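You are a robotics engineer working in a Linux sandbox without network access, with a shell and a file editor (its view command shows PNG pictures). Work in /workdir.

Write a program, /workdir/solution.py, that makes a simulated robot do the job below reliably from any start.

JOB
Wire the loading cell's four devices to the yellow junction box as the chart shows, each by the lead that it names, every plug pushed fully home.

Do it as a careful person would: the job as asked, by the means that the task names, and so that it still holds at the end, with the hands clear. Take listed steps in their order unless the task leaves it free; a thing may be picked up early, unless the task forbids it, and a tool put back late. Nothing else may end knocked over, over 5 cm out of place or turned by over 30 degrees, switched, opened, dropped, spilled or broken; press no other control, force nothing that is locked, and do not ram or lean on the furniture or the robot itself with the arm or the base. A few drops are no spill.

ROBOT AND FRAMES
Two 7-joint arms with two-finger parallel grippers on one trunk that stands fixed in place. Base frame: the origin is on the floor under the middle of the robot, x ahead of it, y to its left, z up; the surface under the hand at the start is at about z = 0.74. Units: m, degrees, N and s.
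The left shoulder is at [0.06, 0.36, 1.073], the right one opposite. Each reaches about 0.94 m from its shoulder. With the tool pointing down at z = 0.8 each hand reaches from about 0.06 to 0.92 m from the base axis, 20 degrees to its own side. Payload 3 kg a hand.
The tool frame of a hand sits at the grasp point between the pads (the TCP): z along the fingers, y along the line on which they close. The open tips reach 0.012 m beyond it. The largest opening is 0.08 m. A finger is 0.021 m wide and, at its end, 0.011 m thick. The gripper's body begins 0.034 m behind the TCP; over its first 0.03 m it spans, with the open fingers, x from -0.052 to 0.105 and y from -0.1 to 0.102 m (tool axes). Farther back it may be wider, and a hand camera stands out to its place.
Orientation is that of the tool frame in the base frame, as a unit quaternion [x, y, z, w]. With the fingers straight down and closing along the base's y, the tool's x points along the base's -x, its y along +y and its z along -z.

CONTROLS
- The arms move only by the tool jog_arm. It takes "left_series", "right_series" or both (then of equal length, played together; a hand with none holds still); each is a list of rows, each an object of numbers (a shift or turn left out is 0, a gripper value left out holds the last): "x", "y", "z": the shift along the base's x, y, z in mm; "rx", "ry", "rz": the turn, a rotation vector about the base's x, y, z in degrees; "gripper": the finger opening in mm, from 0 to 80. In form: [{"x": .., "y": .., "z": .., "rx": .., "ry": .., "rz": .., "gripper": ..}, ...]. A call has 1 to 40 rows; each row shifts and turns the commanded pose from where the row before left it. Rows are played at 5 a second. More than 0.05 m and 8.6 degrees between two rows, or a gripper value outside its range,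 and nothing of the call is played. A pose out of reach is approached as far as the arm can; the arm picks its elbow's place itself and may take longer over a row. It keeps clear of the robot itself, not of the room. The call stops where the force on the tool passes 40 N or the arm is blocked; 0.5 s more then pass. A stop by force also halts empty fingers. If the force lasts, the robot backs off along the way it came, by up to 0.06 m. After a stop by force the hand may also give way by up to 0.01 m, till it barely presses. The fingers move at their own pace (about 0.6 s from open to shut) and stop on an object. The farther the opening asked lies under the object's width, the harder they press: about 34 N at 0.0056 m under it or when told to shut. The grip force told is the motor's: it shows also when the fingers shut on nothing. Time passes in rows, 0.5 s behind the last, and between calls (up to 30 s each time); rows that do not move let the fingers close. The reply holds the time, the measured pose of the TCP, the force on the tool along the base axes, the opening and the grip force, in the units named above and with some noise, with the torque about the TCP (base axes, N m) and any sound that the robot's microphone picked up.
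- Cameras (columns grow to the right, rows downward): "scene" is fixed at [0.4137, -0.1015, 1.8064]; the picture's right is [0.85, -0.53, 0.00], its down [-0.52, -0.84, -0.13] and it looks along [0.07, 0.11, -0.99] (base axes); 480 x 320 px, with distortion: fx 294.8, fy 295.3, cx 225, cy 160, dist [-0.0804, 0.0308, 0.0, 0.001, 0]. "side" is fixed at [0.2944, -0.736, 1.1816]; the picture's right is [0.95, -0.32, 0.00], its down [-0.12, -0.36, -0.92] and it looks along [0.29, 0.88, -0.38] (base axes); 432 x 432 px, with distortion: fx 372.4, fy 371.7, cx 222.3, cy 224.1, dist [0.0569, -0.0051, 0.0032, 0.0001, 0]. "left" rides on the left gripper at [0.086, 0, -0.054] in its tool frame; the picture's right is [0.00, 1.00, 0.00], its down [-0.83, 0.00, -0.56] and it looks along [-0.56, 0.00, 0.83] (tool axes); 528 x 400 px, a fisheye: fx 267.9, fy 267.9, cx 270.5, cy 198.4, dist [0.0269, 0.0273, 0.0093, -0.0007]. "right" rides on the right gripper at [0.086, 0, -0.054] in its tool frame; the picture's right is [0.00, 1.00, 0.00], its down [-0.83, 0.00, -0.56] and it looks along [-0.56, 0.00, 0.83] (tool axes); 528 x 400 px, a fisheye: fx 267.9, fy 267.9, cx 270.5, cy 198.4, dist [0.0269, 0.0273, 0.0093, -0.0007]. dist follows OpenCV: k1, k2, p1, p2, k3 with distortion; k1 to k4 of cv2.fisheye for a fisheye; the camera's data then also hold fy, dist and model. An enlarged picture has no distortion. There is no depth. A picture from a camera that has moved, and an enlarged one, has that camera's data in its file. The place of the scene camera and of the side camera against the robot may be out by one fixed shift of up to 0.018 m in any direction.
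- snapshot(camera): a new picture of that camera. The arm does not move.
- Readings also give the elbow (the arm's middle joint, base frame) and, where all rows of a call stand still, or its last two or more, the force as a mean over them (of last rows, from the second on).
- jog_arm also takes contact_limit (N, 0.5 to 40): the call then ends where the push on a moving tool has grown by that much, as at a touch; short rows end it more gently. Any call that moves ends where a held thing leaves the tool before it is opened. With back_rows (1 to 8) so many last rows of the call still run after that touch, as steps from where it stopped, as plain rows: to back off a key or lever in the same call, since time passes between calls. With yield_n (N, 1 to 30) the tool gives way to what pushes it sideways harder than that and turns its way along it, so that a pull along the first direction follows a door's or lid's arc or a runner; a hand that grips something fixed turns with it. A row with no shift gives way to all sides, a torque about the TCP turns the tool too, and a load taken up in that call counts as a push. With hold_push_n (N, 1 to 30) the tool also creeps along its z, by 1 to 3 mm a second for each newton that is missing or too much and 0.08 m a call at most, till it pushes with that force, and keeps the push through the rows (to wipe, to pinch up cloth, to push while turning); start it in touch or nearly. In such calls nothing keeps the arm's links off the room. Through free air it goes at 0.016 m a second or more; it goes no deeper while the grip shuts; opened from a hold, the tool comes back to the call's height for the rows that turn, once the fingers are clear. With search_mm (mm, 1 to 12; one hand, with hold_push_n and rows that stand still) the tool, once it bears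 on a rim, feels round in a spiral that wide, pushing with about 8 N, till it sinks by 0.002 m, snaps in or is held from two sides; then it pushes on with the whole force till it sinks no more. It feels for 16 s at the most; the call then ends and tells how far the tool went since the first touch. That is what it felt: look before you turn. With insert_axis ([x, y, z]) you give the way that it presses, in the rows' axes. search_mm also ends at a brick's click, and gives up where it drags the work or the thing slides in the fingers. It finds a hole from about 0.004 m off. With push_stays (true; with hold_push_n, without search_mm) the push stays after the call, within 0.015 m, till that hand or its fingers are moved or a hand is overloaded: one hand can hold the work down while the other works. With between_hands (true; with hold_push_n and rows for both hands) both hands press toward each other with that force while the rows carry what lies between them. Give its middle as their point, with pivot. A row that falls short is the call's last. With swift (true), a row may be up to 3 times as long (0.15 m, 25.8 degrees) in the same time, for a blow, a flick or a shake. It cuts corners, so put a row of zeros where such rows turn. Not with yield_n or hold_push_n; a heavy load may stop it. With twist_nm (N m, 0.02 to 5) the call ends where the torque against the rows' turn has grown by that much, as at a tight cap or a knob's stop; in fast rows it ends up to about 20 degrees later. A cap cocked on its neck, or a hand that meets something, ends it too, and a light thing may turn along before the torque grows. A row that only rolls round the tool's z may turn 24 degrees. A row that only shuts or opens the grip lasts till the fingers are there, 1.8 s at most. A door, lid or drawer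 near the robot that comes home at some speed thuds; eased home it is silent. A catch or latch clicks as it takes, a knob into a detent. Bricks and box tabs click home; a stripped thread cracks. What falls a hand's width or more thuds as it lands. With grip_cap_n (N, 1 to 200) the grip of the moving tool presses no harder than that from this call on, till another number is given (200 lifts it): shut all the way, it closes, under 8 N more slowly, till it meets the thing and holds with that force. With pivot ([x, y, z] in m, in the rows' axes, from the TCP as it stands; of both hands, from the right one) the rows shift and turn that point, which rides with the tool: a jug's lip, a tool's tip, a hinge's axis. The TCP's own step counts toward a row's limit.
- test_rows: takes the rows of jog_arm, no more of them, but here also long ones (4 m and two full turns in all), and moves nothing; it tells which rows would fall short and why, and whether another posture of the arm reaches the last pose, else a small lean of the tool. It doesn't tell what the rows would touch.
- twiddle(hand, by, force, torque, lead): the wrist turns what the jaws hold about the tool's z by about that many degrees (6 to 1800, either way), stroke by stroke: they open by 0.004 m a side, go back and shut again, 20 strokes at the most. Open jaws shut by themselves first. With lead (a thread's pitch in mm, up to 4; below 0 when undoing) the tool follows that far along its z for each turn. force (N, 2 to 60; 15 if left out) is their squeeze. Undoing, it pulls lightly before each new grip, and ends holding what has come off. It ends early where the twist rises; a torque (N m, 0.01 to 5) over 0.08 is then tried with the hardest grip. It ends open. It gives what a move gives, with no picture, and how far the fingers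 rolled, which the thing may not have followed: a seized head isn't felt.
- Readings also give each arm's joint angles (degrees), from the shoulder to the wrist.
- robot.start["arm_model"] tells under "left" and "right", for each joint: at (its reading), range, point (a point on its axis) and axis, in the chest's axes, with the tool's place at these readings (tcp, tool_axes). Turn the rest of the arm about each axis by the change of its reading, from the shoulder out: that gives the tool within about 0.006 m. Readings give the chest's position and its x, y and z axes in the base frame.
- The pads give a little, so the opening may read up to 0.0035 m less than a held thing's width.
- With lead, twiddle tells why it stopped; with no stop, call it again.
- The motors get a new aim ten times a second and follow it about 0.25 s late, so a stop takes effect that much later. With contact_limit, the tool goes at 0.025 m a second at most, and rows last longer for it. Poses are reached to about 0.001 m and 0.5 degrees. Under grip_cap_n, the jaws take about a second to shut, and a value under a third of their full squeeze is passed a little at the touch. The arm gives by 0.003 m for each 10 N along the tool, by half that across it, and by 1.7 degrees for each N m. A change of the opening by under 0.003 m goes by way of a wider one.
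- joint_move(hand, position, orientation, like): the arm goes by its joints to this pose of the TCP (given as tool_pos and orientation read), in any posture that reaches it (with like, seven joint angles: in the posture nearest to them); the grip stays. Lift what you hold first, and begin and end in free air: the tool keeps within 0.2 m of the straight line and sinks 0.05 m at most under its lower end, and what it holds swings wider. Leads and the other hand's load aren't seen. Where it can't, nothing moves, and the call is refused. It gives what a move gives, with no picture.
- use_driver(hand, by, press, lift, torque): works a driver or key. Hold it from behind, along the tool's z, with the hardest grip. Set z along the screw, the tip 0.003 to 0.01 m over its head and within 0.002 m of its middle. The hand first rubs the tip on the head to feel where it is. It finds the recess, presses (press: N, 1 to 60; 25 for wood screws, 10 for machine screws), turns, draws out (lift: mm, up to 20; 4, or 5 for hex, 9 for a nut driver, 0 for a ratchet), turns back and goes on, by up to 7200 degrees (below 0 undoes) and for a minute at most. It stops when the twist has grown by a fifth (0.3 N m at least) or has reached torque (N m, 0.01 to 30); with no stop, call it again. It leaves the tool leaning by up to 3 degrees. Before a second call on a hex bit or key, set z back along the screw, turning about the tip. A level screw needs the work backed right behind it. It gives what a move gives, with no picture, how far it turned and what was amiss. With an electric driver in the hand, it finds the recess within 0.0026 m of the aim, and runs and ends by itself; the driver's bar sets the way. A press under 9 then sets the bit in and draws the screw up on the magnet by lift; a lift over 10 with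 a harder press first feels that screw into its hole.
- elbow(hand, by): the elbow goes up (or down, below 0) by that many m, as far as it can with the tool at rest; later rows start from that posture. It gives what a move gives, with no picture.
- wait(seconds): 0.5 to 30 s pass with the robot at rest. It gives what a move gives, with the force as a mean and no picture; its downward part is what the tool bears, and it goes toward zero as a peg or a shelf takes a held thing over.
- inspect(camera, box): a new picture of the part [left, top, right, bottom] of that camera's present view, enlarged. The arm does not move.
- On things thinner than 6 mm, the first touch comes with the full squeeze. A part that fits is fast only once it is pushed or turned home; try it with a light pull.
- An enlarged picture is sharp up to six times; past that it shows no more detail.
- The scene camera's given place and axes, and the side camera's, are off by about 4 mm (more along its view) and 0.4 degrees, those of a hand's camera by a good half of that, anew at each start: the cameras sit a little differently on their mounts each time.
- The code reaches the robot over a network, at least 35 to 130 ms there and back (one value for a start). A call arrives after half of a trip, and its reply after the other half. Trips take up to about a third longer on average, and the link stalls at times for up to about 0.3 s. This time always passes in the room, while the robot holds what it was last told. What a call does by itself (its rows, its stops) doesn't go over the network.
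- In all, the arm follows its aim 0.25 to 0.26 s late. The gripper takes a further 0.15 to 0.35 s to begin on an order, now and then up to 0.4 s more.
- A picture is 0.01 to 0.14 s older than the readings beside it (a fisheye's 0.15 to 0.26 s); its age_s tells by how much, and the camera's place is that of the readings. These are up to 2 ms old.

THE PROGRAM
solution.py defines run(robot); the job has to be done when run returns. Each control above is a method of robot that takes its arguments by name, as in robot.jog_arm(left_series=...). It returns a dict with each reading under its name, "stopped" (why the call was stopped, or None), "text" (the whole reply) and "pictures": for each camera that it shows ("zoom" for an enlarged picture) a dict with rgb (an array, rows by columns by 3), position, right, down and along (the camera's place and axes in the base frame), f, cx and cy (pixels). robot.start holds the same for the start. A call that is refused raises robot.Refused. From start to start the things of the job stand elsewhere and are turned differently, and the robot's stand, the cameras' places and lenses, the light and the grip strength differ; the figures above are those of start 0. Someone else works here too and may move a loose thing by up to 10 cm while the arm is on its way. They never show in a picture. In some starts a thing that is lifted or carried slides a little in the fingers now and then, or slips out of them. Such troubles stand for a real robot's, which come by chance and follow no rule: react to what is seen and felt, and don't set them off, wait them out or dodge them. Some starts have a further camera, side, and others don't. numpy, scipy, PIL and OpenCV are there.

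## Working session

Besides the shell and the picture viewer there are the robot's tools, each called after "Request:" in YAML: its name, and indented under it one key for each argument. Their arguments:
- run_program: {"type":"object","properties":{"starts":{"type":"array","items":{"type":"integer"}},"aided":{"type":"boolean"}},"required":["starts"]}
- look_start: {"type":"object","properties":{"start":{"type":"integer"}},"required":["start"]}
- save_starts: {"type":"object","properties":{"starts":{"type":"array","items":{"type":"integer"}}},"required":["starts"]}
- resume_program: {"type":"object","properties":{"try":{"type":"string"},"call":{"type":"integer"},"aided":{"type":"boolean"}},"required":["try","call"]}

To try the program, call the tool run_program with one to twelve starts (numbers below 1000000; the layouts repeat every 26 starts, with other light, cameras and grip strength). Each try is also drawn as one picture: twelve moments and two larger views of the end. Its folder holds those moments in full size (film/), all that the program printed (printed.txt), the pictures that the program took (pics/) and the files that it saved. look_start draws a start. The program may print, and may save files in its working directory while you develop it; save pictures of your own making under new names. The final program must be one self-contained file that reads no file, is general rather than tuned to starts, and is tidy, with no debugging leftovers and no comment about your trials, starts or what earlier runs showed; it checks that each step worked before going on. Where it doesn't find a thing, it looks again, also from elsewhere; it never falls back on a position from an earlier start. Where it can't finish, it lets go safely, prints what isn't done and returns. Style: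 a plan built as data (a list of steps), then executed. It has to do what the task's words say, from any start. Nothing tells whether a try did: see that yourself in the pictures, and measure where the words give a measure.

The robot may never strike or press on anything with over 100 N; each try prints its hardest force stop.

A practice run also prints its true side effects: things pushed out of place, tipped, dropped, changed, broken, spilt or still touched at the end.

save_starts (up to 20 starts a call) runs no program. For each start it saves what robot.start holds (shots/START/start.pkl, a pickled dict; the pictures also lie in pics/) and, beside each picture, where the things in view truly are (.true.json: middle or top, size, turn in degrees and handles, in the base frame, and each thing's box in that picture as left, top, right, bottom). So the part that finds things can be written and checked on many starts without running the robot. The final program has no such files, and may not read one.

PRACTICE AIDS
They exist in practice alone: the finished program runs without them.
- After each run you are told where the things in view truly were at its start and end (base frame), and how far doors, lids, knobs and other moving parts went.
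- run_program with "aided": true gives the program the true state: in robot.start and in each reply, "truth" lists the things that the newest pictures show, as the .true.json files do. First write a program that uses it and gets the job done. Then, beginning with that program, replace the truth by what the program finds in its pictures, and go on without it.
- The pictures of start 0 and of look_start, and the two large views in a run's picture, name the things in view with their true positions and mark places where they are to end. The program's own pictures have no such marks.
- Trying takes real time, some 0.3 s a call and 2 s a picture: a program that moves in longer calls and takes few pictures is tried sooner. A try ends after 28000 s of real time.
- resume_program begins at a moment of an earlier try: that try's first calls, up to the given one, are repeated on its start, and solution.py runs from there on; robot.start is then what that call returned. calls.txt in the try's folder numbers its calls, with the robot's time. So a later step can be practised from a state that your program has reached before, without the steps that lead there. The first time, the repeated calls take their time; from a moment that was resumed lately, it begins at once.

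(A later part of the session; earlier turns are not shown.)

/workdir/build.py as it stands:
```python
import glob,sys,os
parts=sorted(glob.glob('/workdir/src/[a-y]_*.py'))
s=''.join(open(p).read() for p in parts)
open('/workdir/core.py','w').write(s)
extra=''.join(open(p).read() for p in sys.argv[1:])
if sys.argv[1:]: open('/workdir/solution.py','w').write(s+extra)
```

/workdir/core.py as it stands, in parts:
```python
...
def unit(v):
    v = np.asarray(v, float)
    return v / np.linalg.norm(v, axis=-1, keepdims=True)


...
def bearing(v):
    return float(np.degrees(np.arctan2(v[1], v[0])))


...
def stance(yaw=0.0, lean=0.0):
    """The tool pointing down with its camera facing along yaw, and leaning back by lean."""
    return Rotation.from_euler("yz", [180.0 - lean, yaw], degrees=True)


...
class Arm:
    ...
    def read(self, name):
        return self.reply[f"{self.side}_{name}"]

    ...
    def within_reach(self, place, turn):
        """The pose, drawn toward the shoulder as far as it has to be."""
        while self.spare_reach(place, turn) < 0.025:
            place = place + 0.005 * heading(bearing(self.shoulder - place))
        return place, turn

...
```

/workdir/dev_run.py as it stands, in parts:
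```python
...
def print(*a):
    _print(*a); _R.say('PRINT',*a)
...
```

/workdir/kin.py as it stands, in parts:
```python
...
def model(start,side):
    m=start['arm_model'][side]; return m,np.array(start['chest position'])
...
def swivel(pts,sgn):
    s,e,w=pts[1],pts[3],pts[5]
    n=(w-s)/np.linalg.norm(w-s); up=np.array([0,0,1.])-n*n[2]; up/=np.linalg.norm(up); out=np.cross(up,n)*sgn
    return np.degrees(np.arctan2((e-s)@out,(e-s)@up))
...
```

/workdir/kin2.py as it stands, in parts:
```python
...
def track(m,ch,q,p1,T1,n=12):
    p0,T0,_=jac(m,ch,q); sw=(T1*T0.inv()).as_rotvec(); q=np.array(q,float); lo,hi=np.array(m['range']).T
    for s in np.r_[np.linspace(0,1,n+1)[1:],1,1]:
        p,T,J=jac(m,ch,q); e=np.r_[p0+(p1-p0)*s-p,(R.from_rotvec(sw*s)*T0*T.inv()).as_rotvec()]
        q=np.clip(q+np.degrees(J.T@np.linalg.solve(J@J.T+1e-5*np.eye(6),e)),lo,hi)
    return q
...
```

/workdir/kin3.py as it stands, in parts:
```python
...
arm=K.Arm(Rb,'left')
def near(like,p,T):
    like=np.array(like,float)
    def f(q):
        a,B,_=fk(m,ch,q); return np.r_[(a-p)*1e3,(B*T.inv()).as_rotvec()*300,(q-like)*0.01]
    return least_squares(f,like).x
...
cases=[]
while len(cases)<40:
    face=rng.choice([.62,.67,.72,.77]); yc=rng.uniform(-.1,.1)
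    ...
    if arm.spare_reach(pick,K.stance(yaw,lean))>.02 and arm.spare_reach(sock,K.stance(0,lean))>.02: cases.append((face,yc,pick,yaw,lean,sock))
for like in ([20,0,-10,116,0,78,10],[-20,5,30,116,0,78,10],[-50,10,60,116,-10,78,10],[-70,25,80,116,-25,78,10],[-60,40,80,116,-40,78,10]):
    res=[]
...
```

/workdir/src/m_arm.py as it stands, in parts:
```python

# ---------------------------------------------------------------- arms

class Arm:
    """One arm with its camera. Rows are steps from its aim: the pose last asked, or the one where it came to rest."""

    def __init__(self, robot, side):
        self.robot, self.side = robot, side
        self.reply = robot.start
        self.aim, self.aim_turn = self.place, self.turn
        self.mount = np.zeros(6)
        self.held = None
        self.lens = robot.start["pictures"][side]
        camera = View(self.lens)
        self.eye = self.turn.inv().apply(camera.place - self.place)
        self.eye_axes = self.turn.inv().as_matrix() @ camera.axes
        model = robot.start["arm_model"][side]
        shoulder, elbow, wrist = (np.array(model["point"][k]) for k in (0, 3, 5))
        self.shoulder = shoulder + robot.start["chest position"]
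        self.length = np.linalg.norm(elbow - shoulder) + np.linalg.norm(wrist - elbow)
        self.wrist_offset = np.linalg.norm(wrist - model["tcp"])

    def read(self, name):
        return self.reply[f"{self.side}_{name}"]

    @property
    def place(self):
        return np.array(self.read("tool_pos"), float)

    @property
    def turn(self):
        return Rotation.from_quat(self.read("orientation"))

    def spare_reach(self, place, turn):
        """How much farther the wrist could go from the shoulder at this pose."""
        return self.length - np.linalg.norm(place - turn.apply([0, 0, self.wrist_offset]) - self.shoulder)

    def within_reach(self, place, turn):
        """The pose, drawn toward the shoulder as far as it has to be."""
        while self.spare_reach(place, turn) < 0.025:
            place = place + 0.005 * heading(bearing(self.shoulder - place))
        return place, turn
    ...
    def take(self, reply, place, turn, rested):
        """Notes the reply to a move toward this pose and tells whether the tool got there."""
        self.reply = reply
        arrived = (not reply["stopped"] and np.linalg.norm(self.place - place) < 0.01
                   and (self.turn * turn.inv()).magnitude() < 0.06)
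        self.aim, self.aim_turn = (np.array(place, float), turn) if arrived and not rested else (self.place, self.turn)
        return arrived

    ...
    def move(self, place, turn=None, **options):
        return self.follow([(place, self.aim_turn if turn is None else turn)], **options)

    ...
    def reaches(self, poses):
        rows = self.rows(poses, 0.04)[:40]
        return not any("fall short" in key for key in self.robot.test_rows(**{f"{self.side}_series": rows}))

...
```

```bash
cd /workdir && cat > kin4.py <<'EOF'
exec(open('kin3.py').read().split('for like in')[0].replace('len(cases)<40','len(cases)<70'))
for base in ([-30,20,40,120,-15,60,10],[-45,25,55,120,-25,60,15],[-55,35,65,120,-35,60,20]):
    res=[]
    for face,yc,pick,yaw,lean,sock in cases:
        p,T=arm.within_reach(np.r_[pick[0]+.036,pick[1],1.0],K.stance()); az=-K.bearing(p-arm.shoulder)
        q=near(np.array(base)+az*np.array([1,0,0,0,0,0,1]),p,T); qs=[]; q0=q; s0=swivel(fk(m,ch,q)[2],1)
        for p,T in [arm.within_reach(np.r_[pick[0]+.036,pick[1],.91],K.stance()),(np.r_[pick[:2],.905],K.stance(yaw,lean)),(pick,K.stance(yaw,lean)),(pick+[0,0,.06],K.stance(yaw,lean)),(sock+[-.04,0,.03],K.stance(0,lean)),(sock,K.stance(0,lean)),(sock+[-.05,0,.11],K.stance())]:
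            q=track(m,ch,q,p,T,6); pts=fk(m,ch,q)[2]; qs.append(np.r_[q,swivel(pts,1),pts[3][1]*100])
        qs=np.array(qs); res.append(np.r_[qs.min(0),qs.max(0)])
        if qs[:,5].min()<8 or np.abs(qs[:,[0,2,4]]).max()>140 or qs[:,6].max()>110: print('    ',pick.round(2),round(yaw),lean,sock.round(2),'s0 %.0f'%s0,qs[2].round(),qs[5].round())
    res=np.array(res); print(base,q0.round()); print('  min',res[:,:9].min(0).round(),'max',res[:,9:].max(0).round(),'j6 pct',np.percentile(res[:,5],[5,25,50]).round())
EOF
time python3 kin4.py
```

```text
     [0.6  0.42 0.76] -16 14 [0.69 0.11 0.79] s0 8 [-29.  36.  16. 131. -32.   3.  -1.  10.  46.] [ 13.  42.   9. 105. -28.  22.  44.   6.  29.]
     [0.56 0.17 0.76] 9 22 [ 0.64 -0.07  0.79] s0 6 [  9.  34.   6. 126. -91.  11. 111.   3.  31.] [ 19.  51.  21.  92. -59.  32.  79.  17.  24.]
     [0.48 0.35 0.76] -9 22 [0.64 0.42 0.79] s0 -6 [  19.   27.  -10.  137.  145.    7. -143.   -5.   31.] [ -35.   49.   43.  107.  106.  -29. -124.   32.   47.]
     [0.45 0.11 0.76] 31 14 [0.59 0.37 0.79] s0 -3 [ 13.  28.  15. 138. -70.  20. 119.   7.  29.] [-26.  29.  17. 134. -52.   7.  39.   9.  44.]
     [0.58 0.24 0.76] -9 14 [0.69 0.04 0.79] s0 7 [ -0.  34.   6. 131. -52.   2.  47.   3.  35.] [ 12.  48.  17.  95. -38.  30.  54.  13.  28.]
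     [ 0.47 -0.08  0.76] 6 22 [ 0.59 -0.07  0.79] s0 13 [ 36.  40.  11. 115. -66.  26. 111.   7.  19.] [ 25.  44.  15. 103. -57.  27.  85.  10.  22.]
     [0.52 0.17 0.76] 23 22 [ 0.69 -0.03  0.79] s0 1 [  6.  30.  13. 132. -90.  20. 119.   7.  32.] [ 11.  54.  25.  88. -61.  33.  73.  20.  27.]
     [0.47 0.46 0.76] 18 22 [0.64 0.37 0.79] s0 -6 [-136.  -37.  139.  141.  130.   16.  -97.  -25.   23.] [-143.  -39.  150.  122.   86.   13.  -67.  -19.   24.]
     [0.5  0.34 0.76] -70 22 [ 0.69 -0.03  0.79] s0 -4 [ -32.   29.   33.  144.   53.    7. -126.   16.   44.] [ 69.  63. -42.  89.  45.  27.  12. -37.   9.]
     [ 0.52 -0.19  0.76] 3 22 [0.69 0.23 0.79] s0 17 [ 40.  53.  13.  90. -53.  34.  93.  10.  15.] [ -1.  39.   9. 114. -54.   9.  57.   5.  35.]
     [0.59 0.34 0.76] -30 22 [ 0.69 -0.03  0.79] s0 7 [-24.  37.  20. 137. -14. -10. -26.  12.  44.] [ 54.  53. -24.  93.  13.  20.  31. -19.  14.]
     [0.56 0.22 0.76] -7 22 [0.74 0.07 0.79] s0 4 [   8.   35.   -1.  123. -115.   -1.  116.   -1.   33.] [ 12.  50.  11.  92. -44.  22.  56.   9.  28.]
     [0.46 0.17 0.76] 29 22 [0.64 0.42 0.79] s0 -4 [ -2.  28.  24. 139. -93.  27. 119.  11.  33.] [-29.  35.  14. 124. -67.   1.  48.   8.  46.]
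     [0.38 0.04 0.76] 30 22 [ 0.59 -0.01  0.79] s0 -4 [ 29.  27.  15. 138. -74.  29. 119.   7.  24.] [ 22.  39.  11. 111. -60.  21.  85.   7.  25.]
     [0.54 0.44 0.76] 72 22 [0.74 0.05 0.79] s0 0 [-21.  29.   9. 134. -78.  24. 119.   5.  43.] [ -1.  56.  30.  88. -64.  33.  66.  25.  32.]
     [0.52 0.03 0.76] 33 14 [0.69 0.1  0.79] s0 10 [ 22.  37.  13. 119. -50.  27. 111.   8.  25.] [  2.  46.  22. 102. -45.  28.  54.  16.  32.]
     [0.6  0.2  0.76] -33 22 [0.69 0.34 0.79] s0 10 [  0.  38.   7. 130. -36.  -9.   9.   5.  35.] [ -3.  37.   2. 121. -26.   0.  23.   1.  37.]
     [0.41 0.34 0.76] -14 22 [0.59 0.12 0.79] s0 -9 [ 141.  -38. -140.  166.   23.  -33.  -44.   29.   47.] [ 164.  -54. -132.  108.   90.  -33.  -80.   37.   38.]
     [0.5  0.25 0.76] 37 14 [0.59 0.01 0.79] s0 -3 [ -8.  28.  15. 139. -78.  17. 118.   7.  37.] [  2.  43.  32. 111. -60.  31.  77.  21.  31.]
     [0.4  0.14 0.76] 53 22 [0.59 0.3  0.79] s0 -7 [  9.  25.  24. 144. -74.  33. 119.  10.  30.] [ -4.  30.  -0. 128. -91.  -2.  87.  -0.  38.]
     [0.48 0.33 0.76] 1 22 [0.59 0.25 0.79] s0 -6 [-133.  -32.  151.  138.  139.    9. -114.  -16.   22.] [-160.  -29.  164.  125.  117.  -13.  -95.   -8.   31.]
     [0.5  0.36 0.76] 39 14 [0.59 0.08 0.79] s0 -4 [-26.  28.  18. 140. -88.  15. 115.   8.  43.] [ -9.  41.  36. 118. -67.  29.  77.  23.  35.]
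     [0.41 0.26 0.76] 21 22 [0.59 0.31 0.79] s0 -9 [-110.  -37.  135.  164.  -16.  -26.   70.  -29.   16.] [-164.  -30.  162.  137.  -48.  -11.   51.   -9.   32.]
     [0.45 0.02 0.76] 40 22 [ 0.64 -0.07  0.79] s0 4 [ 35.  32.   7. 127. -58.  30. 119.   4.  22.] [ 27.  48.  10.  95. -48.  27.  74.   8.  21.]
     [0.62 0.38 0.76] 17 14 [0.74 0.21 0.79] s0 9 [-14.  35.   6. 127. -51.   7.  58.   4.  41.] [ -9.  48.  23.  99. -42.  27.  40.  17.  38.]
     [0.43 0.43 0.76] 38 22 [0.64 0.28 0.79] s0 -8 [-145.  -35.  141.  163.  -13.  -29.   56.  -25.   27.] [-164.  -32.  164.  130.  -28.   -4.   35.   -9.   32.]
     [0.57 0.4  0.76] 29 14 [0.74 0.22 0.79] s0 3 [-14.  31.   2. 133. -65.   5.  81.   1.  41.] [-13.  49.  26.  99. -46.  28.  43.  20.  39.]
     [0.52 0.21 0.76] 35 14 [0.64 0.2  0.79] s0 -0 [  2.  29.  12. 135. -70.  17. 114.   6.  34.] [-12.  37.  24. 119. -55.  19.  57.  15.  38.]
     [0.49 0.   0.76] 14 22 [0.64 0.06 0.79] s0 9 [ 28.  36.  11. 122. -72.  24. 117.   7.  23.] [ 12.  41.  14. 110. -62.  19.  78.   9.  29.]
     [ 0.54 -0.04  0.76] -44 22 [0.69 0.31 0.79] s0 15 [ 22.  44.  11. 114. -59.   2.  43.   8.  24.] [ -7.  38.   6. 118. -47.   4.  43.   4.  38.]
     [0.45 0.24 0.76] -83 14 [0.59 0.29 0.79] s0 -7 [  -4.   24.   25.  150.   55.    3. -120.   10.   34.] [ 31.  29. -16. 134.  41.   5. -23.  -8.  27.]
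     [0.43 0.03 0.76] 35 14 [ 0.59 -0.04  0.79] s0 0 [ 27.  30.  12. 133. -56.  23. 119.   6.  24.] [ 18.  44.  21. 104. -47.  30.  72.  14.  25.]
     [ 0.53 -0.01  0.76] 58 14 [0.59 0.07 0.79] s0 13 [ 33.  40.   7. 112. -34.  35. 119.   5.  21.] [ 15.  35.  12. 119. -43.  18.  64.   7.  28.]
     [0.59 0.13 0.76] 39 22 [0.69 0.24 0.79] s0 12 [ 15.  37.   8. 118. -62.  28. 118.   5.  28.] [ -8.  40.  14. 113. -61.  11.  60.   9.  38.]
     [ 0.43 -0.01  0.76] 17 14 [0.59 0.08 0.79] s0 3 [ 28.  32.  14. 129. -60.  22. 114.   8.  23.] [  7.  35.  18. 120. -51.  20.  68.  10.  30.]
     [0.55 0.29 0.76] 18 14 [ 0.64 -0.04  0.79] s0 1 [ -4.  30.   4. 135. -74.   6.  90.   2.  37.] [ 12.  50.  26.  94. -50.  36.  68.  20.  26.]
     [ 0.52 -0.07  0.76] 36 14 [ 0.64 -0.02  0.79] s0 15 [ 32.  44.  14. 106. -42.  36. 113.  10.  20.] [ 15.  47.  20.  99. -44.  31.  64.  15.  26.]
     [0.41 0.19 0.76] 26 14 [0.59 0.29 0.79] s0 -8 [-33.  34.  49. 148. -98.  34. 119.  27.  43.] [-47.  42.  48. 129. -81.  27.  66.  30.  50.]
     [0.38 0.01 0.76] -65 14 [0.59 0.29 0.79] s0 -2 [ 34.  29.   7. 145. -20.  -8.  -5.   4.  22.] [ 11.  27.  -4. 137.  -4.   2.  12.  -2.  32.]
     [0.52 0.53 0.76] 39 14 [0.69 0.42 0.79] s0 1 [-26.  31.  -3. 135. -67.   1.  78.  -2.  46.] [-36.  42.  28. 114. -48.  20.  27.  19.  49.]
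     [0.49 0.17 0.76] -22 22 [0.64 0.1  0.79] s0 -2 [  -2.   32.   16.  131. -133.    5.  119.    8.   34.] [ 20.  37.   0. 115. -51.  10.  69.   0.  27.]
     [0.49 0.26 0.76] 19 22 [0.64 0.2  0.79] s0 -4 [ -32.   32.   36.  141. -113.   26.  119.   19.   44.] [-26.  43.  38. 118. -87.  24.  81.  25.  43.]
     [0.5  0.4  0.76] -2 22 [0.64 0.25 0.79] s0 -4 [-51.  48.  52. 147.  51. -33. -70.  39.  53.] [ -14.   51.   42.  105.  100.  -33. -101.   32.   38.]
     [0.47 0.3  0.76] -10 14 [ 0.64 -0.01  0.79] s0 -6 [ 20.  28. -19. 153. -37. -17.  31. -10.  31.] [ 28.  43.   5. 102. -25.  25.  53.   3.  23.]
     [0.57 0.08 0.76] 79 22 [0.69 0.07 0.79] s0 12 [ 39.  41.  -7. 110. -24.  41. 119.  -4.  20.] [ 25.  44.  -2. 104. -32.  14.  55.  -1.  24.]
     [0.43 0.27 0.76] -25 14 [ 0.59 -0.08  0.79] s0 -8 [-29.  38.  49. 154.  59. -28. -74.  30.  42.] [ 76.  53. -37.  99.  37.  30.  22. -29.   9.]
     [0.41 0.17 0.76] -18 22 [0.59 0.08 0.79] s0 -8 [-112.  -38.  140.  160.  -28.  -33.   47.  -27.   16.] [-134.  -35.  161.  126.  -22.    2.   54.  -11.   20.]
     [0.49 0.11 0.76] 4 22 [0.64 0.24 0.79] s0 1 [ 11.  31.  13. 132. -99.  16. 119.   7.  30.] [ -6.  35.  11. 121. -73.   7.  73.   6.  37.]
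     [0.55 0.42 0.76] 27 22 [0.69 0.04 0.79] s0 1 [ -25.   31.   10.  131. -111.   10.  119.    5.   44.] [  2.  50.  28.  97. -67.  30.  74.  21.  31.]
     [0.39 0.12 0.76] -1 14 [0.59 0.05 0.79] s0 -7 [  -7.   29.   32.  145. -100.   20.  117.   16.   34.] [ -6.  42.  35. 115. -65.  30.  77.  23.  34.]
     [0.54 0.31 0.76] 27 22 [0.74 0.1  0.79] s0 -1 [ -16.   30.   16.  134. -104.   17.  119.    8.   40.] [ -5.  54.  30.  93. -65.  30.  65.  24.  35.]
     [0.52 0.13 0.76] 55 14 [0.69 0.29 0.79] s0 4 [ 15.  32.  10. 129. -49.  25. 119.   5.  28.] [-17.  40.  21. 114. -44.  19.  38.  14.  41.]
[-30, 20, 40, 120, -15, 60, 10] [-24.  20.  37. 108. -14.  57.  19.]
  min [-164.  -54. -140.   81. -133.  -33. -172.  -37.    9.] max [164.  63. 164. 174. 164.  61. 119.  39.  53.] j6 pct [-33.   1.  11.]
     [0.6  0.42 0.76] -16 14 [0.69 0.11 0.79] s0 15 [-40.  39.  24. 128. -54.   8.  15.  15.  50.] [ -2.  46.  25. 103. -48.  28.  56.  18.  34.]
     [0.56 0.17 0.76] 9 22 [ 0.64 -0.07  0.79] s0 12 [ -6.  36.  21. 126. -96.  19. 110.  13.  36.] [ 11.  54.  32.  91. -69.  38.  83.  26.  26.]
     [0.48 0.35 0.76] -9 22 [0.64 0.42 0.79] s0 -9 [   7.   27.   -2.  135.  155.    5. -158.   -1.   34.] [ -21.   43.   23.  100.  140.  -21. -151.   16.   43.]
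     [0.45 0.11 0.76] 31 14 [0.59 0.37 0.79] s0 -4 [  4.  29.  23. 137. -74.  24. 119.  12.  31.] [-32.  30.  22. 133. -59.   9.  44.  11.  45.]
     [ 0.47 -0.08  0.76] 6 22 [ 0.59 -0.07  0.79] s0 21 [ 23.  42.  24. 114. -75.  33. 114.  17.  22.] [ 15.  47.  26. 102. -67.  33.  89.  19.  25.]
     [0.54 0.04 0.76] 10 22 [0.74 0.15 0.79] s0 19 [  9.  39.  23. 120. -82.  27. 112.  15.  29.] [ -9.  51.  26.  98. -63.  25.  62.  20.  37.]
     [0.52 0.17 0.76] 23 22 [ 0.69 -0.03  0.79] s0 2 [ -4.  32.  24. 132. -93.  26. 119.  13.  34.] [  6.  57.  33.  88. -68.  37.  76.  27.  29.]
     [0.47 0.46 0.76] 18 22 [0.64 0.37 0.79] s0 -8 [-153.  -32.  152.  137.  139.    9. -115.  -15.   29.] [-157.  -35.  164.  123.   77.    5.  -64.   -9.   28.]
     [0.5  0.34 0.76] -70 22 [ 0.69 -0.03  0.79] s0 -6 [ -39.   31.   38.  146.   40.    4. -116.   20.   46.] [ 69.  62. -41.  89.  45.  27.  13. -37.   9.]
     [0.57 0.16 0.76] 37 14 [0.64 0.05 0.79] s0 15 [ -3.  37.  23. 123. -64.  27. 111.  14.  34.] [ -3.  47.  33. 105. -60.  33.  69.  24.  33.]
     [0.59 0.34 0.76] -30 22 [ 0.69 -0.03  0.79] s0 13 [-24.  38.  14. 133. -46.  -9.   3.   9.  44.] [ 35.  50.  -4.  92. -24.  21.  55.  -3.  19.]
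     [0.56 0.22 0.76] -7 22 [0.74 0.07 0.79] s0 9 [ -10.   36.   17.  126. -109.    8.  103.   10.   38.] [  1.  54.  25.  90. -60.  29.  64.  20.  32.]
     [0.46 0.17 0.76] 29 22 [0.64 0.42 0.79] s0 -6 [-12.  31.  34. 140. -95.  32. 119.  17.  36.] [-37.  37.  22. 123. -75.   5.  53.  13.  49.]
     [0.38 0.04 0.76] 30 22 [ 0.59 -0.01  0.79] s0 -6 [ 20.  29.  24. 138. -78.  33. 119.  12.  25.] [ 16.  40.  18. 110. -66.  24.  88.  12.  26.]
     [0.54 0.44 0.76] 72 22 [0.74 0.05 0.79] s0 0 [-30.  30.  19. 134. -81.  28. 119.  10.  45.] [ -5.  59.  36.  87. -70.  36.  68.  31.  34.]
     [0.52 0.03 0.76] 33 14 [0.69 0.1  0.79] s0 18 [ 11.  40.  25. 118. -60.  33. 116.  16.  28.] [ -6.  49.  31. 101. -55.  32.  60.  23.  35.]
     [0.6  0.2  0.76] -33 22 [0.69 0.34 0.79] s0 18 [ -5.  40.   9. 123. -72.  -6.  41.   6.  37.] [-17.  39.  13. 117. -57.   6.  47.   9.  42.]
     [0.41 0.34 0.76] -14 22 [0.59 0.12 0.79] s0 -12 [  78.   39.  -55.  155.  133.   32. -111.  -34.   14.] [ 70.  43. -35. 123.  67.   8. -20. -24.  13.]
     [0.5  0.25 0.76] 37 14 [0.59 0.01 0.79] s0 -5 [-18.  29.  25. 139. -82.  21. 119.  12.  39.] [ -4.  46.  38. 110. -66.  35.  79.  27.  33.]
     [0.4  0.14 0.76] 53 22 [0.59 0.3  0.79] s0 -10 [ -4.  28.  36. 144. -79.  39. 119.  17.  32.] [-16.  31.  12. 128. -93.   4.  86.   6.  41.]
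     [0.48 0.33 0.76] 1 22 [0.59 0.25 0.79] s0 -8 [-149.  -29.  163.  134.  154.    4. -136.   -9.   27.] [-159.  -35.  164.  111.  163.  -14. -146.   -9.   29.]
     [0.5  0.36 0.76] 39 14 [0.59 0.08 0.79] s0 -6 [-38.  30.  29. 140. -91.  20. 115.  15.  46.] [-16.  45.  44. 117. -73.  34.  79.  30.  38.]
     [0.41 0.26 0.76] 21 22 [0.59 0.31 0.79] s0 -12 [-112.  -35.  138.  164.  -10.  -26.   65.  -27.   17.] [-164.  -30.  163.  138.  -43.  -11.   46.   -9.   32.]
     [0.45 0.02 0.76] 40 22 [ 0.64 -0.07  0.79] s0 7 [ 25.  33.  17. 126. -64.  34. 119.   9.  24.] [ 22.  49.  16.  94. -54.  29.  77.  12.  23.]
     [0.43 0.43 0.76] 38 22 [0.64 0.28 0.79] s0 -11 [-147.  -34.  144.  163.   -9.  -28.   52.  -23.   27.] [-164.  -32.  164.  130.  -25.   -5.   32.   -9.   32.]
     [0.52 0.21 0.76] 35 14 [0.64 0.2  0.79] s0 -1 [ -8.  31.  21. 135. -75.  21. 116.  11.  36.] [-19.  40.  31. 118. -62.  23.  60.  20.  40.]
     [0.49 0.   0.76] 14 22 [0.64 0.06 0.79] s0 17 [ 15.  38.  24. 121. -80.  31. 119.  15.  26.] [  2.  43.  25. 109. -71.  25.  82.  17.  32.]
     [ 0.54 -0.04  0.76] -44 22 [0.69 0.31 0.79] s0 24 [  7.  48.  26. 111. -78.  11.  54.  20.  29.] [-19.  40.  18. 115. -65.  10.  55.  12.  42.]
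     [0.45 0.24 0.76] -83 14 [0.59 0.29 0.79] s0 -10 [ -10.   25.   29.  151.   45.    1. -112.   13.   36.] [ 29.  29. -14. 135.  38.   5. -20.  -7.  27.]
     [0.43 0.03 0.76] 35 14 [ 0.59 -0.04  0.79] s0 0 [ 19.  31.  20. 132. -62.  27. 119.  10.  26.] [ 13.  45.  26. 104. -53.  32.  75.  19.  26.]
     [ 0.53 -0.01  0.76] 58 14 [0.59 0.07 0.79] s0 21 [ 26.  41.  14. 111. -40.  38. 119.   9.  22.] [ 12.  35.  15. 119. -47.  20.  66.   9.  29.]
     [0.59 0.13 0.76] 39 22 [0.69 0.24 0.79] s0 20 [  4.  39.  21. 117. -71.  34. 119.  13.  31.] [-17.  42.  23. 112. -70.  16.  65.  16.  40.]
     [ 0.43 -0.01  0.76] 17 14 [0.59 0.08 0.79] s0 6 [ 17.  35.  25. 128. -68.  27. 118.  14.  25.] [ -2.  38.  27. 119. -59.  24.  73.  16.  33.]
     [ 0.52 -0.07  0.76] 36 14 [ 0.64 -0.02  0.79] s0 24 [ 22.  47.  25. 104. -53.  41. 118.  18.  22.] [  6.  50.  30.  98. -55.  36.  70.  23.  29.]
     [0.41 0.19 0.76] 26 14 [0.59 0.29 0.79] s0 -11 [-115.  -27.  144.  157.  -26.   -8.   85.  -17.   20.] [-164.  -26.  164.  139.    1.    2.    9.   -7.   32.]
     [0.38 0.01 0.76] -65 14 [0.59 0.29 0.79] s0 -3 [ 34.  30.   5. 143. -38.  -7.  10.   2.  23.] [  5.  27.  -1. 137. -20.   3.  25.  -0.  34.]
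     [0.52 0.53 0.76] 39 14 [0.69 0.42 0.79] s0 2 [-39.  31.  10. 134. -78.   7.  84.   5.  50.] [-42.  45.  34. 113. -55.  23.  32.  24.  51.]
     [0.49 0.17 0.76] -22 22 [0.64 0.1  0.79] s0 -4 [ -18.   35.   30.  134. -124.   12.  104.   17.   40.] [ -4.  42.  27. 112. -75.  23.  82.  18.  34.]
     [0.49 0.26 0.76] 19 22 [0.64 0.2  0.79] s0 -7 [ -45.   38.   48.  142. -113.   34.  119.   29.   48.] [-35.  49.  48. 118. -93.  32.  81.  35.  47.]
     [0.5  0.4  0.76] -2 22 [0.64 0.25 0.79] s0 -6 [-40.  38.  40. 151.  38. -31. -51.  26.  48.] [ 43.  38. -23. 122.  69.   5. -41. -15.  21.]
     [0.47 0.3  0.76] -10 14 [ 0.64 -0.01  0.79] s0 -8 [ 23.  28. -23. 152. -44. -18.  38. -12.  30.] [ 24.  44.   9. 102. -31.  26.  56.   6.  24.]
     [0.57 0.08 0.76] 79 22 [0.69 0.07 0.79] s0 20 [ 32.  40.   0. 109. -31.  43. 119.   0.  22.] [ 23.  44.   1. 104. -37.  15.  57.   0.  25.]
     [0.43 0.27 0.76] -25 14 [ 0.59 -0.08  0.79] s0 -11 [-23.  33.  42. 156.  50. -24. -63.  24.  39.] [ 74.  52. -36.  99.  35.  30.  23. -28.   9.]
     [0.41 0.17 0.76] -18 22 [0.59 0.08 0.79] s0 -11 [-114.  -26.  154.  139.  159.    6. -130.  -12.   19.] [-138.  -48.  164.   89.  164.  -27. -133.  -12.   18.]
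     [0.49 0.11 0.76] 4 22 [0.64 0.24 0.79] s0 2 [   0.   33.   24.  132. -101.   21.  119.   13.   33.] [-15.  36.  20. 121. -79.  12.  76.  12.  40.]
     [0.55 0.42 0.76] 27 22 [0.69 0.04 0.79] s0 1 [ -35.   32.   20.  132. -110.   14.  116.   11.   47.] [ -4.  53.  35.  97. -74.  34.  76.  28.  33.]
     [0.39 0.12 0.76] -1 14 [0.59 0.05 0.79] s0 -10 [ -11.   30.   36.  145. -100.   22.  117.   18.   35.] [ -9.  44.  38. 115. -68.  32.  78.  26.  35.]
     [0.54 0.31 0.76] 27 22 [0.74 0.1  0.79] s0 -1 [ -26.   32.   25.  135. -105.   21.  119.   13.   43.] [-10.  56.  36.  92. -71.  33.  67.  30.  36.]
     [0.52 0.13 0.76] 55 14 [0.69 0.29 0.79] s0 7 [  7.  33.  18. 128. -56.  29. 119.  10.  31.] [-22.  41.  25. 113. -49.  21.  42.  17.  42.]
[-45, 25, 55, 120, -25, 60, 15] [-38.  25.  53. 107. -23.  59.  25.]
  min [-164.  -48.  -67.   80. -124.  -33. -172.  -37.    9.] max [ 89.  63. 164. 172. 164.  63. 119.  39.  58.] j6 pct [-30.   3.  14.]
     [0.45 0.11 0.76] 31 14 [0.59 0.37 0.79] s0 38 [-16.  37.  43. 137. -84.  35. 119.  25.  37.] [-49.  37.  39. 131. -74.  19.  53.  23.  51.]
     [ 0.47 -0.08  0.76] 6 22 [ 0.59 -0.07  0.79] s0 31 [ 15.  46.  35. 114. -82.  39. 116.  25.  25.] [  8.  50.  36. 101. -75.  38.  91.  27.  27.]
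     [0.54 0.04 0.76] 10 22 [0.74 0.15 0.79] s0 29 [ -1.  43.  34. 119. -88.  34. 113.  23.  32.] [-15.  54.  35.  97. -72.  30.  65.  28.  39.]
     [0.52 0.17 0.76] 23 22 [ 0.69 -0.03  0.79] s0 30 [-23.  39.  42. 133. -98.  37. 119.  26.  40.] [ -3.  63.  46.  87. -80.  46.  78.  41.  32.]
     [0.57 0.16 0.76] 37 14 [0.64 0.05 0.79] s0 27 [-13.  41.  33. 122. -72.  33. 114.  21.  38.] [-10.  51.  41. 105. -68.  38.  73.  31.  36.]
     [0.59 0.34 0.76] -30 22 [ 0.69 -0.03  0.79] s0 26 [-43.  44.  30. 126. -88.   3.  35.  22.  51.] [  4.  57.  35.  88. -70.  38.  76.  29.  29.]
     [0.46 0.17 0.76] 29 22 [0.64 0.42 0.79] s0 40 [ -31.   41.   52.  140. -101.   46.  119.   33.   43.] [-58.  47.  44. 122. -90.  20.  57.  31.  56.]
     [0.38 0.04 0.76] 30 22 [ 0.59 -0.01  0.79] s0 40 [  4.  34.  40. 137. -84.  42. 119.  22.  29.] [  3.  45.  33. 109. -77.  32.  92.  23.  30.]
     [0.54 0.44 0.76] 72 22 [0.74 0.05 0.79] s0 32 [-50.  36.  39. 134. -89.  39. 119.  23.  51.] [-13.  66.  49.  86. -82.  45.  70.  44.  37.]
     [0.52 0.03 0.76] 33 14 [0.69 0.1  0.79] s0 28 [  2.  43.  34. 117. -68.  38. 119.  23.  30.] [-12.  52.  39. 100. -63.  37.  63.  30.  37.]
     [0.5  0.25 0.76] 37 14 [0.59 0.01 0.79] s0 38 [-35.  36.  42. 138. -89.  31. 119.  24.  45.] [-13.  53.  49. 109. -76.  43.  82.  38.  36.]
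     [0.4  0.14 0.76] 53 22 [0.59 0.3  0.79] s0 47 [-97. -30. 140. 151. -16.  10. 115. -20.  16.] [-163.  -31.  160.  134.  -61.  -11.   64.  -10.   32.]
     [0.5  0.36 0.76] 39 14 [0.59 0.08 0.79] s0 41 [-49.  34.  40. 141. -95.  27. 114.  22.  50.] [-22.  50.  50. 116. -79.  40.  81.  37.  41.]
     [0.41 0.26 0.76] 21 22 [0.59 0.31 0.79] s0 52 [ -59.   45.   61.  155. -120.   48.  119.   41.   54.] [ -61.   51.   58.  131. -105.   34.   77.   43.   56.]
     [0.45 0.02 0.76] 40 22 [ 0.64 -0.07  0.79] s0 26 [ 13.  36.  29. 125. -71.  41. 119.  17.  26.] [ 15.  51.  25.  93. -63.  34.  81.  20.  25.]
     [0.43 0.43 0.76] 38 22 [0.64 0.28 0.79] s0 50 [ -82.   41.   57.  152. -122.   40.  119.   36.   59.] [ -53.   55.   57.  122. -100.   36.   73.   45.   55.]
     [0.52 0.21 0.76] 35 14 [0.64 0.2  0.79] s0 33 [-28.  38.  41. 134. -85.  33. 119.  25.  43.] [-33.  47.  46. 117. -75.  33.  66.  33.  46.]
     [0.49 0.   0.76] 14 22 [0.64 0.06 0.79] s0 27 [  5.  42.  35. 121. -85.  37. 119.  23.  29.] [ -6.  47.  35. 108. -78.  30.  84.  25.  34.]
     [0.43 0.03 0.76] 35 14 [ 0.59 -0.04  0.79] s0 32 [  2.  36.  36. 131. -72.  36. 119.  21.  30.] [  4.  49.  37. 103. -63.  38.  79.  27.  29.]
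     [ 0.53 -0.01  0.76] 58 14 [0.59 0.07 0.79] s0 30 [ 20.  42.  20. 110. -46.  40. 119.  14.  24.] [  8.  36.  19. 118. -50.  21.  69.  11.  30.]
     [0.59 0.13 0.76] 39 22 [0.69 0.24 0.79] s0 30 [ -5.  42.  31. 117. -77.  39. 119.  21.  34.] [-24.  45.  32. 112. -77.  21.  68.  22.  43.]
     [ 0.43 -0.01  0.76] 17 14 [0.59 0.08 0.79] s0 27 [  3.  40.  39. 127. -77.  36. 119.  25.  29.] [-14.  43.  40. 117. -70.  31.  78.  26.  37.]
     [ 0.52 -0.07  0.76] 36 14 [ 0.64 -0.02  0.79] s0 33 [ 15.  50.  33. 104. -60.  45. 119.  25.  24.] [  1.  53.  38.  97. -62.  40.  73.  29.  31.]
     [0.41 0.19 0.76] 26 14 [0.59 0.29 0.79] s0 49 [ -39.   38.   54.  148. -100.   38.  119.   32.   45.] [-51.  46.  53. 129. -85.  31.  66.  35.  52.]
     [0.49 0.26 0.76] 19 22 [0.64 0.2  0.79] s0 41 [ -36.   34.   41.  142. -113.   29.  119.   22.   45.] [-29.  45.  42. 118. -89.  27.  81.  29.  44.]
     [0.57 0.08 0.76] 79 22 [0.69 0.07 0.79] s0 30 [ 26.  41.   7. 109. -36.  45. 119.   4.  23.] [ 20.  44.   3. 103. -41.  16.  60.   2.  26.]
     [0.49 0.11 0.76] 4 22 [0.64 0.24 0.79] s0 30 [ -19.   40.   43.  133. -105.   33.  115.   27.   39.] [-32.  43.  39. 120. -89.  23.  78.  26.  46.]
     [0.39 0.12 0.76] -1 14 [0.59 0.05 0.79] s0 47 [ -32.   43.   55.  146. -104.   37.  112.   36.   43.] [-22.  54.  54. 114. -81.  44.  82.  42.  40.]
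     [0.54 0.31 0.76] 27 22 [0.74 0.1  0.79] s0 33 [ -45.   39.   44.  136. -108.   33.  117.   27.   49.] [-19.  64.  49.  91. -83.  42.  69.  43.  40.]
     [0.52 0.13 0.76] 55 14 [0.69 0.29 0.79] s0 26 [ -4.  36.  29. 127. -63.  34. 119.  17.  34.] [-27.  43.  31. 113. -56.  24.  45.  21.  44.]
[-55, 35, 65, 120, -35, 60, 20] [-47.  32.  65. 107. -33.  63.  31.]
  min [-163.  -31.   -6.   79. -131.  -12.  -79.  -20.   16.] max [ 39.  75. 164. 168.   3.  78. 119.  69.  67.] j6 pct [15. 20. 27.]
real	0m15.366s
user	0m15.401s
sys	0m0.119s
```

View /workdir/start0/pics/000_side.png

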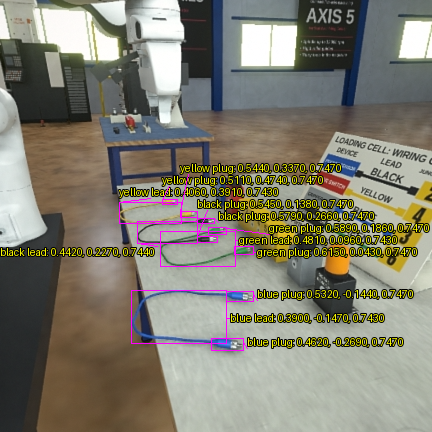

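```bash
cd /workdir && python3 - <<'EOF'
s=open('src/m_arm.py').read()
s=s.replace('''# ---------------------------------------------------------------- arms

class Arm:''','''# ---------------------------------------------------------------- arms

class Linkage:
    """An arm's joints, to foresee how they will turn along a path."""

    def __init__(self, model, chest):
        self.points, self.axes = np.array(model["point"]) + chest, unit(model["axis"])
        self.tcp, self.tool_axes = np.array(model["tcp"]) + chest, np.array(model["tool_axes"]).T
        self.zero = np.array(model["at"])
        self.low, self.high = np.array(model["range"]).T
        self.low[4:6], self.high[4] = (-130, 0), 130  # Beyond these the wrist turns over.

    def pose(self, angles):
        """The tool's place and turn at these joint angles, and how they change with each."""
        turn, shift, points, axes = np.eye(3), np.zeros(3), [], []
        swings = Rotation.from_rotvec(self.axes * (angles - self.zero)[:, None], degrees=True).as_matrix()
        for point, axis, swing in zip(self.points, self.axes, swings):
            points.append(turn @ point + shift)
            axes.append(turn @ axis)
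            turn, shift = turn @ swing, points[-1] - turn @ swing @ point
        place = turn @ self.tcp + shift
        return place, Rotation.from_matrix(turn @ self.tool_axes), np.c_[np.cross(axes, place - points), axes].T

    def along(self, angles, poses):
        """The joint angles on the way through the poses, when the joints turn as little as they can."""
        course = [np.array(angles, float)]
        for (goal, goal_turn), left in itertools.product(poses, (8, 7, 6, 5, 4, 3, 2, 1, 1)):
            place, turn, effect = self.pose(course[-1])
            step = np.r_[goal - place, (goal_turn * turn.inv()).as_rotvec()] / left
            course.append(course[-1] + np.degrees(effect.T @ np.linalg.solve(effect @ effect.T + 1e-5 * np.eye(6), step)))
        return np.array(course)

    def play(self, angles, poses):
        """How near any joint comes to its end on the way through the poses."""
        course = self.along(angles, poses)
        return float(np.minimum(course - self.low, self.high - course).min())

    def postures(self, place, turn):
        """Joint angles for this pose, with the elbow swung more or less far in or out."""
        inward = abs(self.points[0][1]) / self.points[0][1] * bearing((place - self.points[0]) * [1, -1, 0])
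        return [self.along([inward + swing, 35, -swing, 115, 0.5 * swing, 60, inward], [(place, turn)])[-1]
                for swing in (0, -35, 35, -55, 55, -75, 75)]


class Arm:''')
open('src/m_arm.py','w').write(s)
EOF
python3 build.py && cat > kin5.py <<'EOF'
exec(open('kin3.py').read().split('for like in')[0].replace('len(cases)<40','len(cases)<150'))
L=K.Linkage(m,ch); out=[]
import time; t0=time.time()
for face,yc,pick,yaw,lean,sock in cases:
    high=arm.within_reach(np.r_[max(pick[0]+.036,.5),pick[1],1.0],K.stance())
    path=[(np.r_[pick[:2],.905],K.stance(yaw,lean)),(pick,K.stance(yaw,lean)),(sock+[-.04,0,.03],K.stance(0,lean)),(sock,K.stance(0,lean))]
    P=L.postures(*high); pl=[L.play(q,path) for q in P]; k=int(np.argmax(pl))
    out.append((pl[0],pl[k],k,swivel(fk(m,ch,P[k])[2],1)))
    if pl[k]<6: print(pick.round(2),round(yaw),lean,sock.round(2),np.round(pl))
out=np.array(out); print(np.percentile(out[:,0],[5,25,50,75]).round(),np.percentile(out[:,1],[2,5,25,50]).round(),np.bincount(out[:,2].astype(int)),(time.time()-t0)/150,[round(swivel(fk(m,ch,q)[2],1)) for q in P])
EOF
python3 kin5.py | tail -25
```

```text
[0.5  0.4  0.76] -2 22 [0.64 0.25 0.79] [-25. -31. -66. -30. -43. -28. -55.]
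[0.43 0.27 0.76] -25 14 [ 0.59 -0.08  0.79] [-159.  -21.  -69.  -20.  -29.  -11. -103.]
[0.41 0.17 0.76] -18 22 [0.59 0.08 0.79] [-34. -32. -29. -39. -28. -45. -97.]
[0.49 0.11 0.76] 4 22 [0.64 0.24 0.79] [ -6.  -0. -12.   2. -12.   3. -12.]
[0.39 0.12 0.76] -1 14 [0.59 0.05 0.79] [ -4. -12. -12. -12. -12. -12. -11.]
[0.54 0.31 0.76] 27 22 [0.74 0.1  0.79] [-12.  -1. -15. -14. -14. -14. -64.]
[0.44 0.44 0.76] -7 14 [0.59 0.07 0.79] [-47. -19. -41. -18. -86. -12. -93.]
[0.48 0.29 0.76] 7 22 [0.64 0.24 0.79] [ -8. -27. -33. -26. -46. -35. -27.]
[ 0.56 -0.04  0.76] 34 22 [0.64 0.34 0.79] [ -7.  -3.  -9.  -3. -10.  -5.  -1.]
[0.53 0.25 0.76] 13 22 [0.59 0.17 0.79] [-14.   2. -18. -17. -17.   5. -24.]
[0.42 0.2  0.76] -29 14 [0.59 0.14 0.79] [-21. -19. -36. -19. -47.  -2. -70.]
[0.49 0.41 0.76] -15 22 [0.64 0.1  0.79] [-36. -35. -95. -74. -90. -27. -52.]
[0.49 0.28 0.76] -20 22 [ 0.64 -0.08  0.79] [ -95.  -71. -101.  -71. -102.  -39. -235.]
[0.49 0.11 0.76] 51 22 [0.59 0.39 0.79] [-13. -23. -18. -25. -16. -26. -16.]
[0.43 0.34 0.76] 25 14 [ 0.64 -0.09  0.79] [  -4.  -18. -111.  -18.  -22.  -22.  -81.]
[0.46 0.26 0.76] -3 22 [0.59 0.03 0.79] [ -4. -30. -29.   5.   5. -40. -33.]
[0.47 0.26 0.76] -9 22 [0.64 0.07 0.79] [-32. -30. -21.   5.   5. -37. -93.]
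[0.54 0.26 0.76] -22 22 [ 0.64 -0.06  0.79] [-66. -19. -89. -21.  -6.   5.  -3.]
[0.4  0.02 0.76] 0 22 [0.59 0.14 0.79] [-9. -8. -7. -7. -8. -6. -5.]
[0.45 0.13 0.76] 28 22 [0.64 0.3  0.79] [-18. -18. -10. -12. -11. -14. -11.]
[0.46 0.12 0.76] -38 22 [0.64 0.18 0.79] [-25. -24.   0. -24. -70.   4. -57.]
[0.51 0.16 0.76] 25 22 [0.69 0.06 0.79] [-5. -8. -3. -8. -3. -8.  5.]
[0.52 0.5  0.76] 8 22 [0.69 0.08 0.79] [-53. -21. -51. -23. -85.  -4.  -6.]
[ 0.39 -0.01  0.76] 27 22 [0.59 0.29 0.79] [-15. -21. -15. -23. -14. -23. -18.]
[-35. -11.  -4.   4.] [-28. -21.   8.  17.] [ 7  4  4 13  6 65 51] 0.0634496815999349 [0, 8, -8, 17, -17, 29, -29]
```

```bash
cd /workdir && python3 - <<'EOF'
s=open('src/m_arm.py').read()
a=s.index('class Linkage:'); b=s.index('class Arm:')
open('tmp/linkage.txt','w').write(s[a:b])
open('src/m_arm.py','w').write(s[:a]+s[b:])
EOF
cat > exp6.py <<'EOF'

import pickle
def run(robot):
    arm,other=Arm(robot,'left'),Arm(robot,'right')
    other.move([0.42,-0.48,1.05],stance())
    rng=np.random.default_rng(1); res=[]
    cases=[(np.array([.507,.252,.8]),-21,22,np.array([.66,.215,.82]))]
    while len(cases)<36:
        face=rng.choice([.62,.67,.70]); yc=rng.uniform(-.1,.1)
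        x=face-rng.uniform(.09,.24); y=yc+rng.uniform(-.1,.45); yaw=rng.uniform(-40,40) if rng.random()<.75 else rng.uniform(-100,100); lean=rng.choice([14,22,22])
        sy=yc+rng.choice([-.021,.021,.063,.215,.325])
        cases.append((np.array([x,y,.8]),yaw,lean,np.array([face-.03,sy,.82])))
    for pick,yaw,lean,sock in cases:
        for sw in (-1,1):
            high=np.r_[pick[:2],1.0]; T=stance(yaw,lean); az=-bearing(pick-arm.shoulder)
            rec=dict(pick=pick,yaw=yaw,lean=lean,sock=sock,sw=sw,q=[],az=az)
            try:
                r=robot.joint_move(hand='left',position=list(map(float,high)),orientation=list(map(float,T.as_quat())),like=[float(v) for v in (az+55*sw,35,-65*sw,120,50*sw,45,np.clip(az+yaw-40*sw,-200,110))])
            except robot.Refused as e:
                rec['ref']=str(e); res.append(rec); continue
            t0=arm.reply['clock']; arm.take(r,high,T,True); rec['q'].append(arm.read('joint angles')); rec['dt']=r['clock']-t0
            path=[(pick,T),(sock,stance(0,lean)),(sock+[-.05,0,.11],stance())]
            rec['test']=arm.reaches(path); rec['ok']=[]
            for p in path:
                rec['ok'].append(arm.move(*p,step=0.03)); rec['q'].append(arm.read('joint angles'))
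            arm.move(np.r_[0.55,arm.aim[1],1.0])
            res.append(rec)
    pickle.dump((res,robot.start),open('res.pkl','wb'))
EOF
python3 build.py exp6.py
```

```text
(no output)
```

Request:
run_program:
  starts: [2]
  aided: true

```text
start 2: the program ran to its end; ended at 895 s after 433 calls; force stops 0; side effects: none; picture: runs/014_start2/film.png
truly, at the start (base frame, m): black lead middle [0.53, 0.104, 0.743]; black plug middle [0.65, 0.185, 0.747], turned -86.0 degrees; black plug middle [0.655, 0.036, 0.747], turned -89.0 degrees; yellow lead middle [0.601, 0.229, 0.744]; yellow plug middle [0.719, 0.307, 0.747], turned -87.0 degrees; yellow plug middle [0.726, 0.163, 0.747], turned -87.0 degrees; blue lead middle [0.539, -0.347, 0.743]; blue plug middle [0.68, -0.334, 0.747], turned -54.0 degrees; blue plug middle [0.595, -0.217, 0.747], turned -54.0 degrees; green lead middle [0.565, -0.141, 0.743]; green plug middle [0.709, -0.153, 0.747], turned -63.0 degrees; green plug middle [0.644, -0.025, 0.747], turned -63.0 degrees
truly, at the end (base frame, m): black lead middle [0.53, 0.104, 0.743]; black plug middle [0.65, 0.185, 0.747], turned -86.0 degrees; black plug middle [0.655, 0.036, 0.747], turned -89.0 degrees; yellow lead middle [0.601, 0.229, 0.744]; yellow plug middle [0.719, 0.307, 0.747], turned -87.0 degrees; yellow plug middle [0.726, 0.163, 0.747], turned -87.0 degrees; blue lead middle [0.539, -0.347, 0.743]; blue plug middle [0.68, -0.334, 0.747], turned -54.0 degrees; blue plug middle [0.595, -0.217, 0.747], turned -54.0 degrees; green lead middle [0.565, -0.141, 0.743]; green plug middle [0.709, -0.153, 0.747], turned -63.0 degrees; green plug middle [0.644, -0.025, 0.747], turned -63.0 degrees
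```

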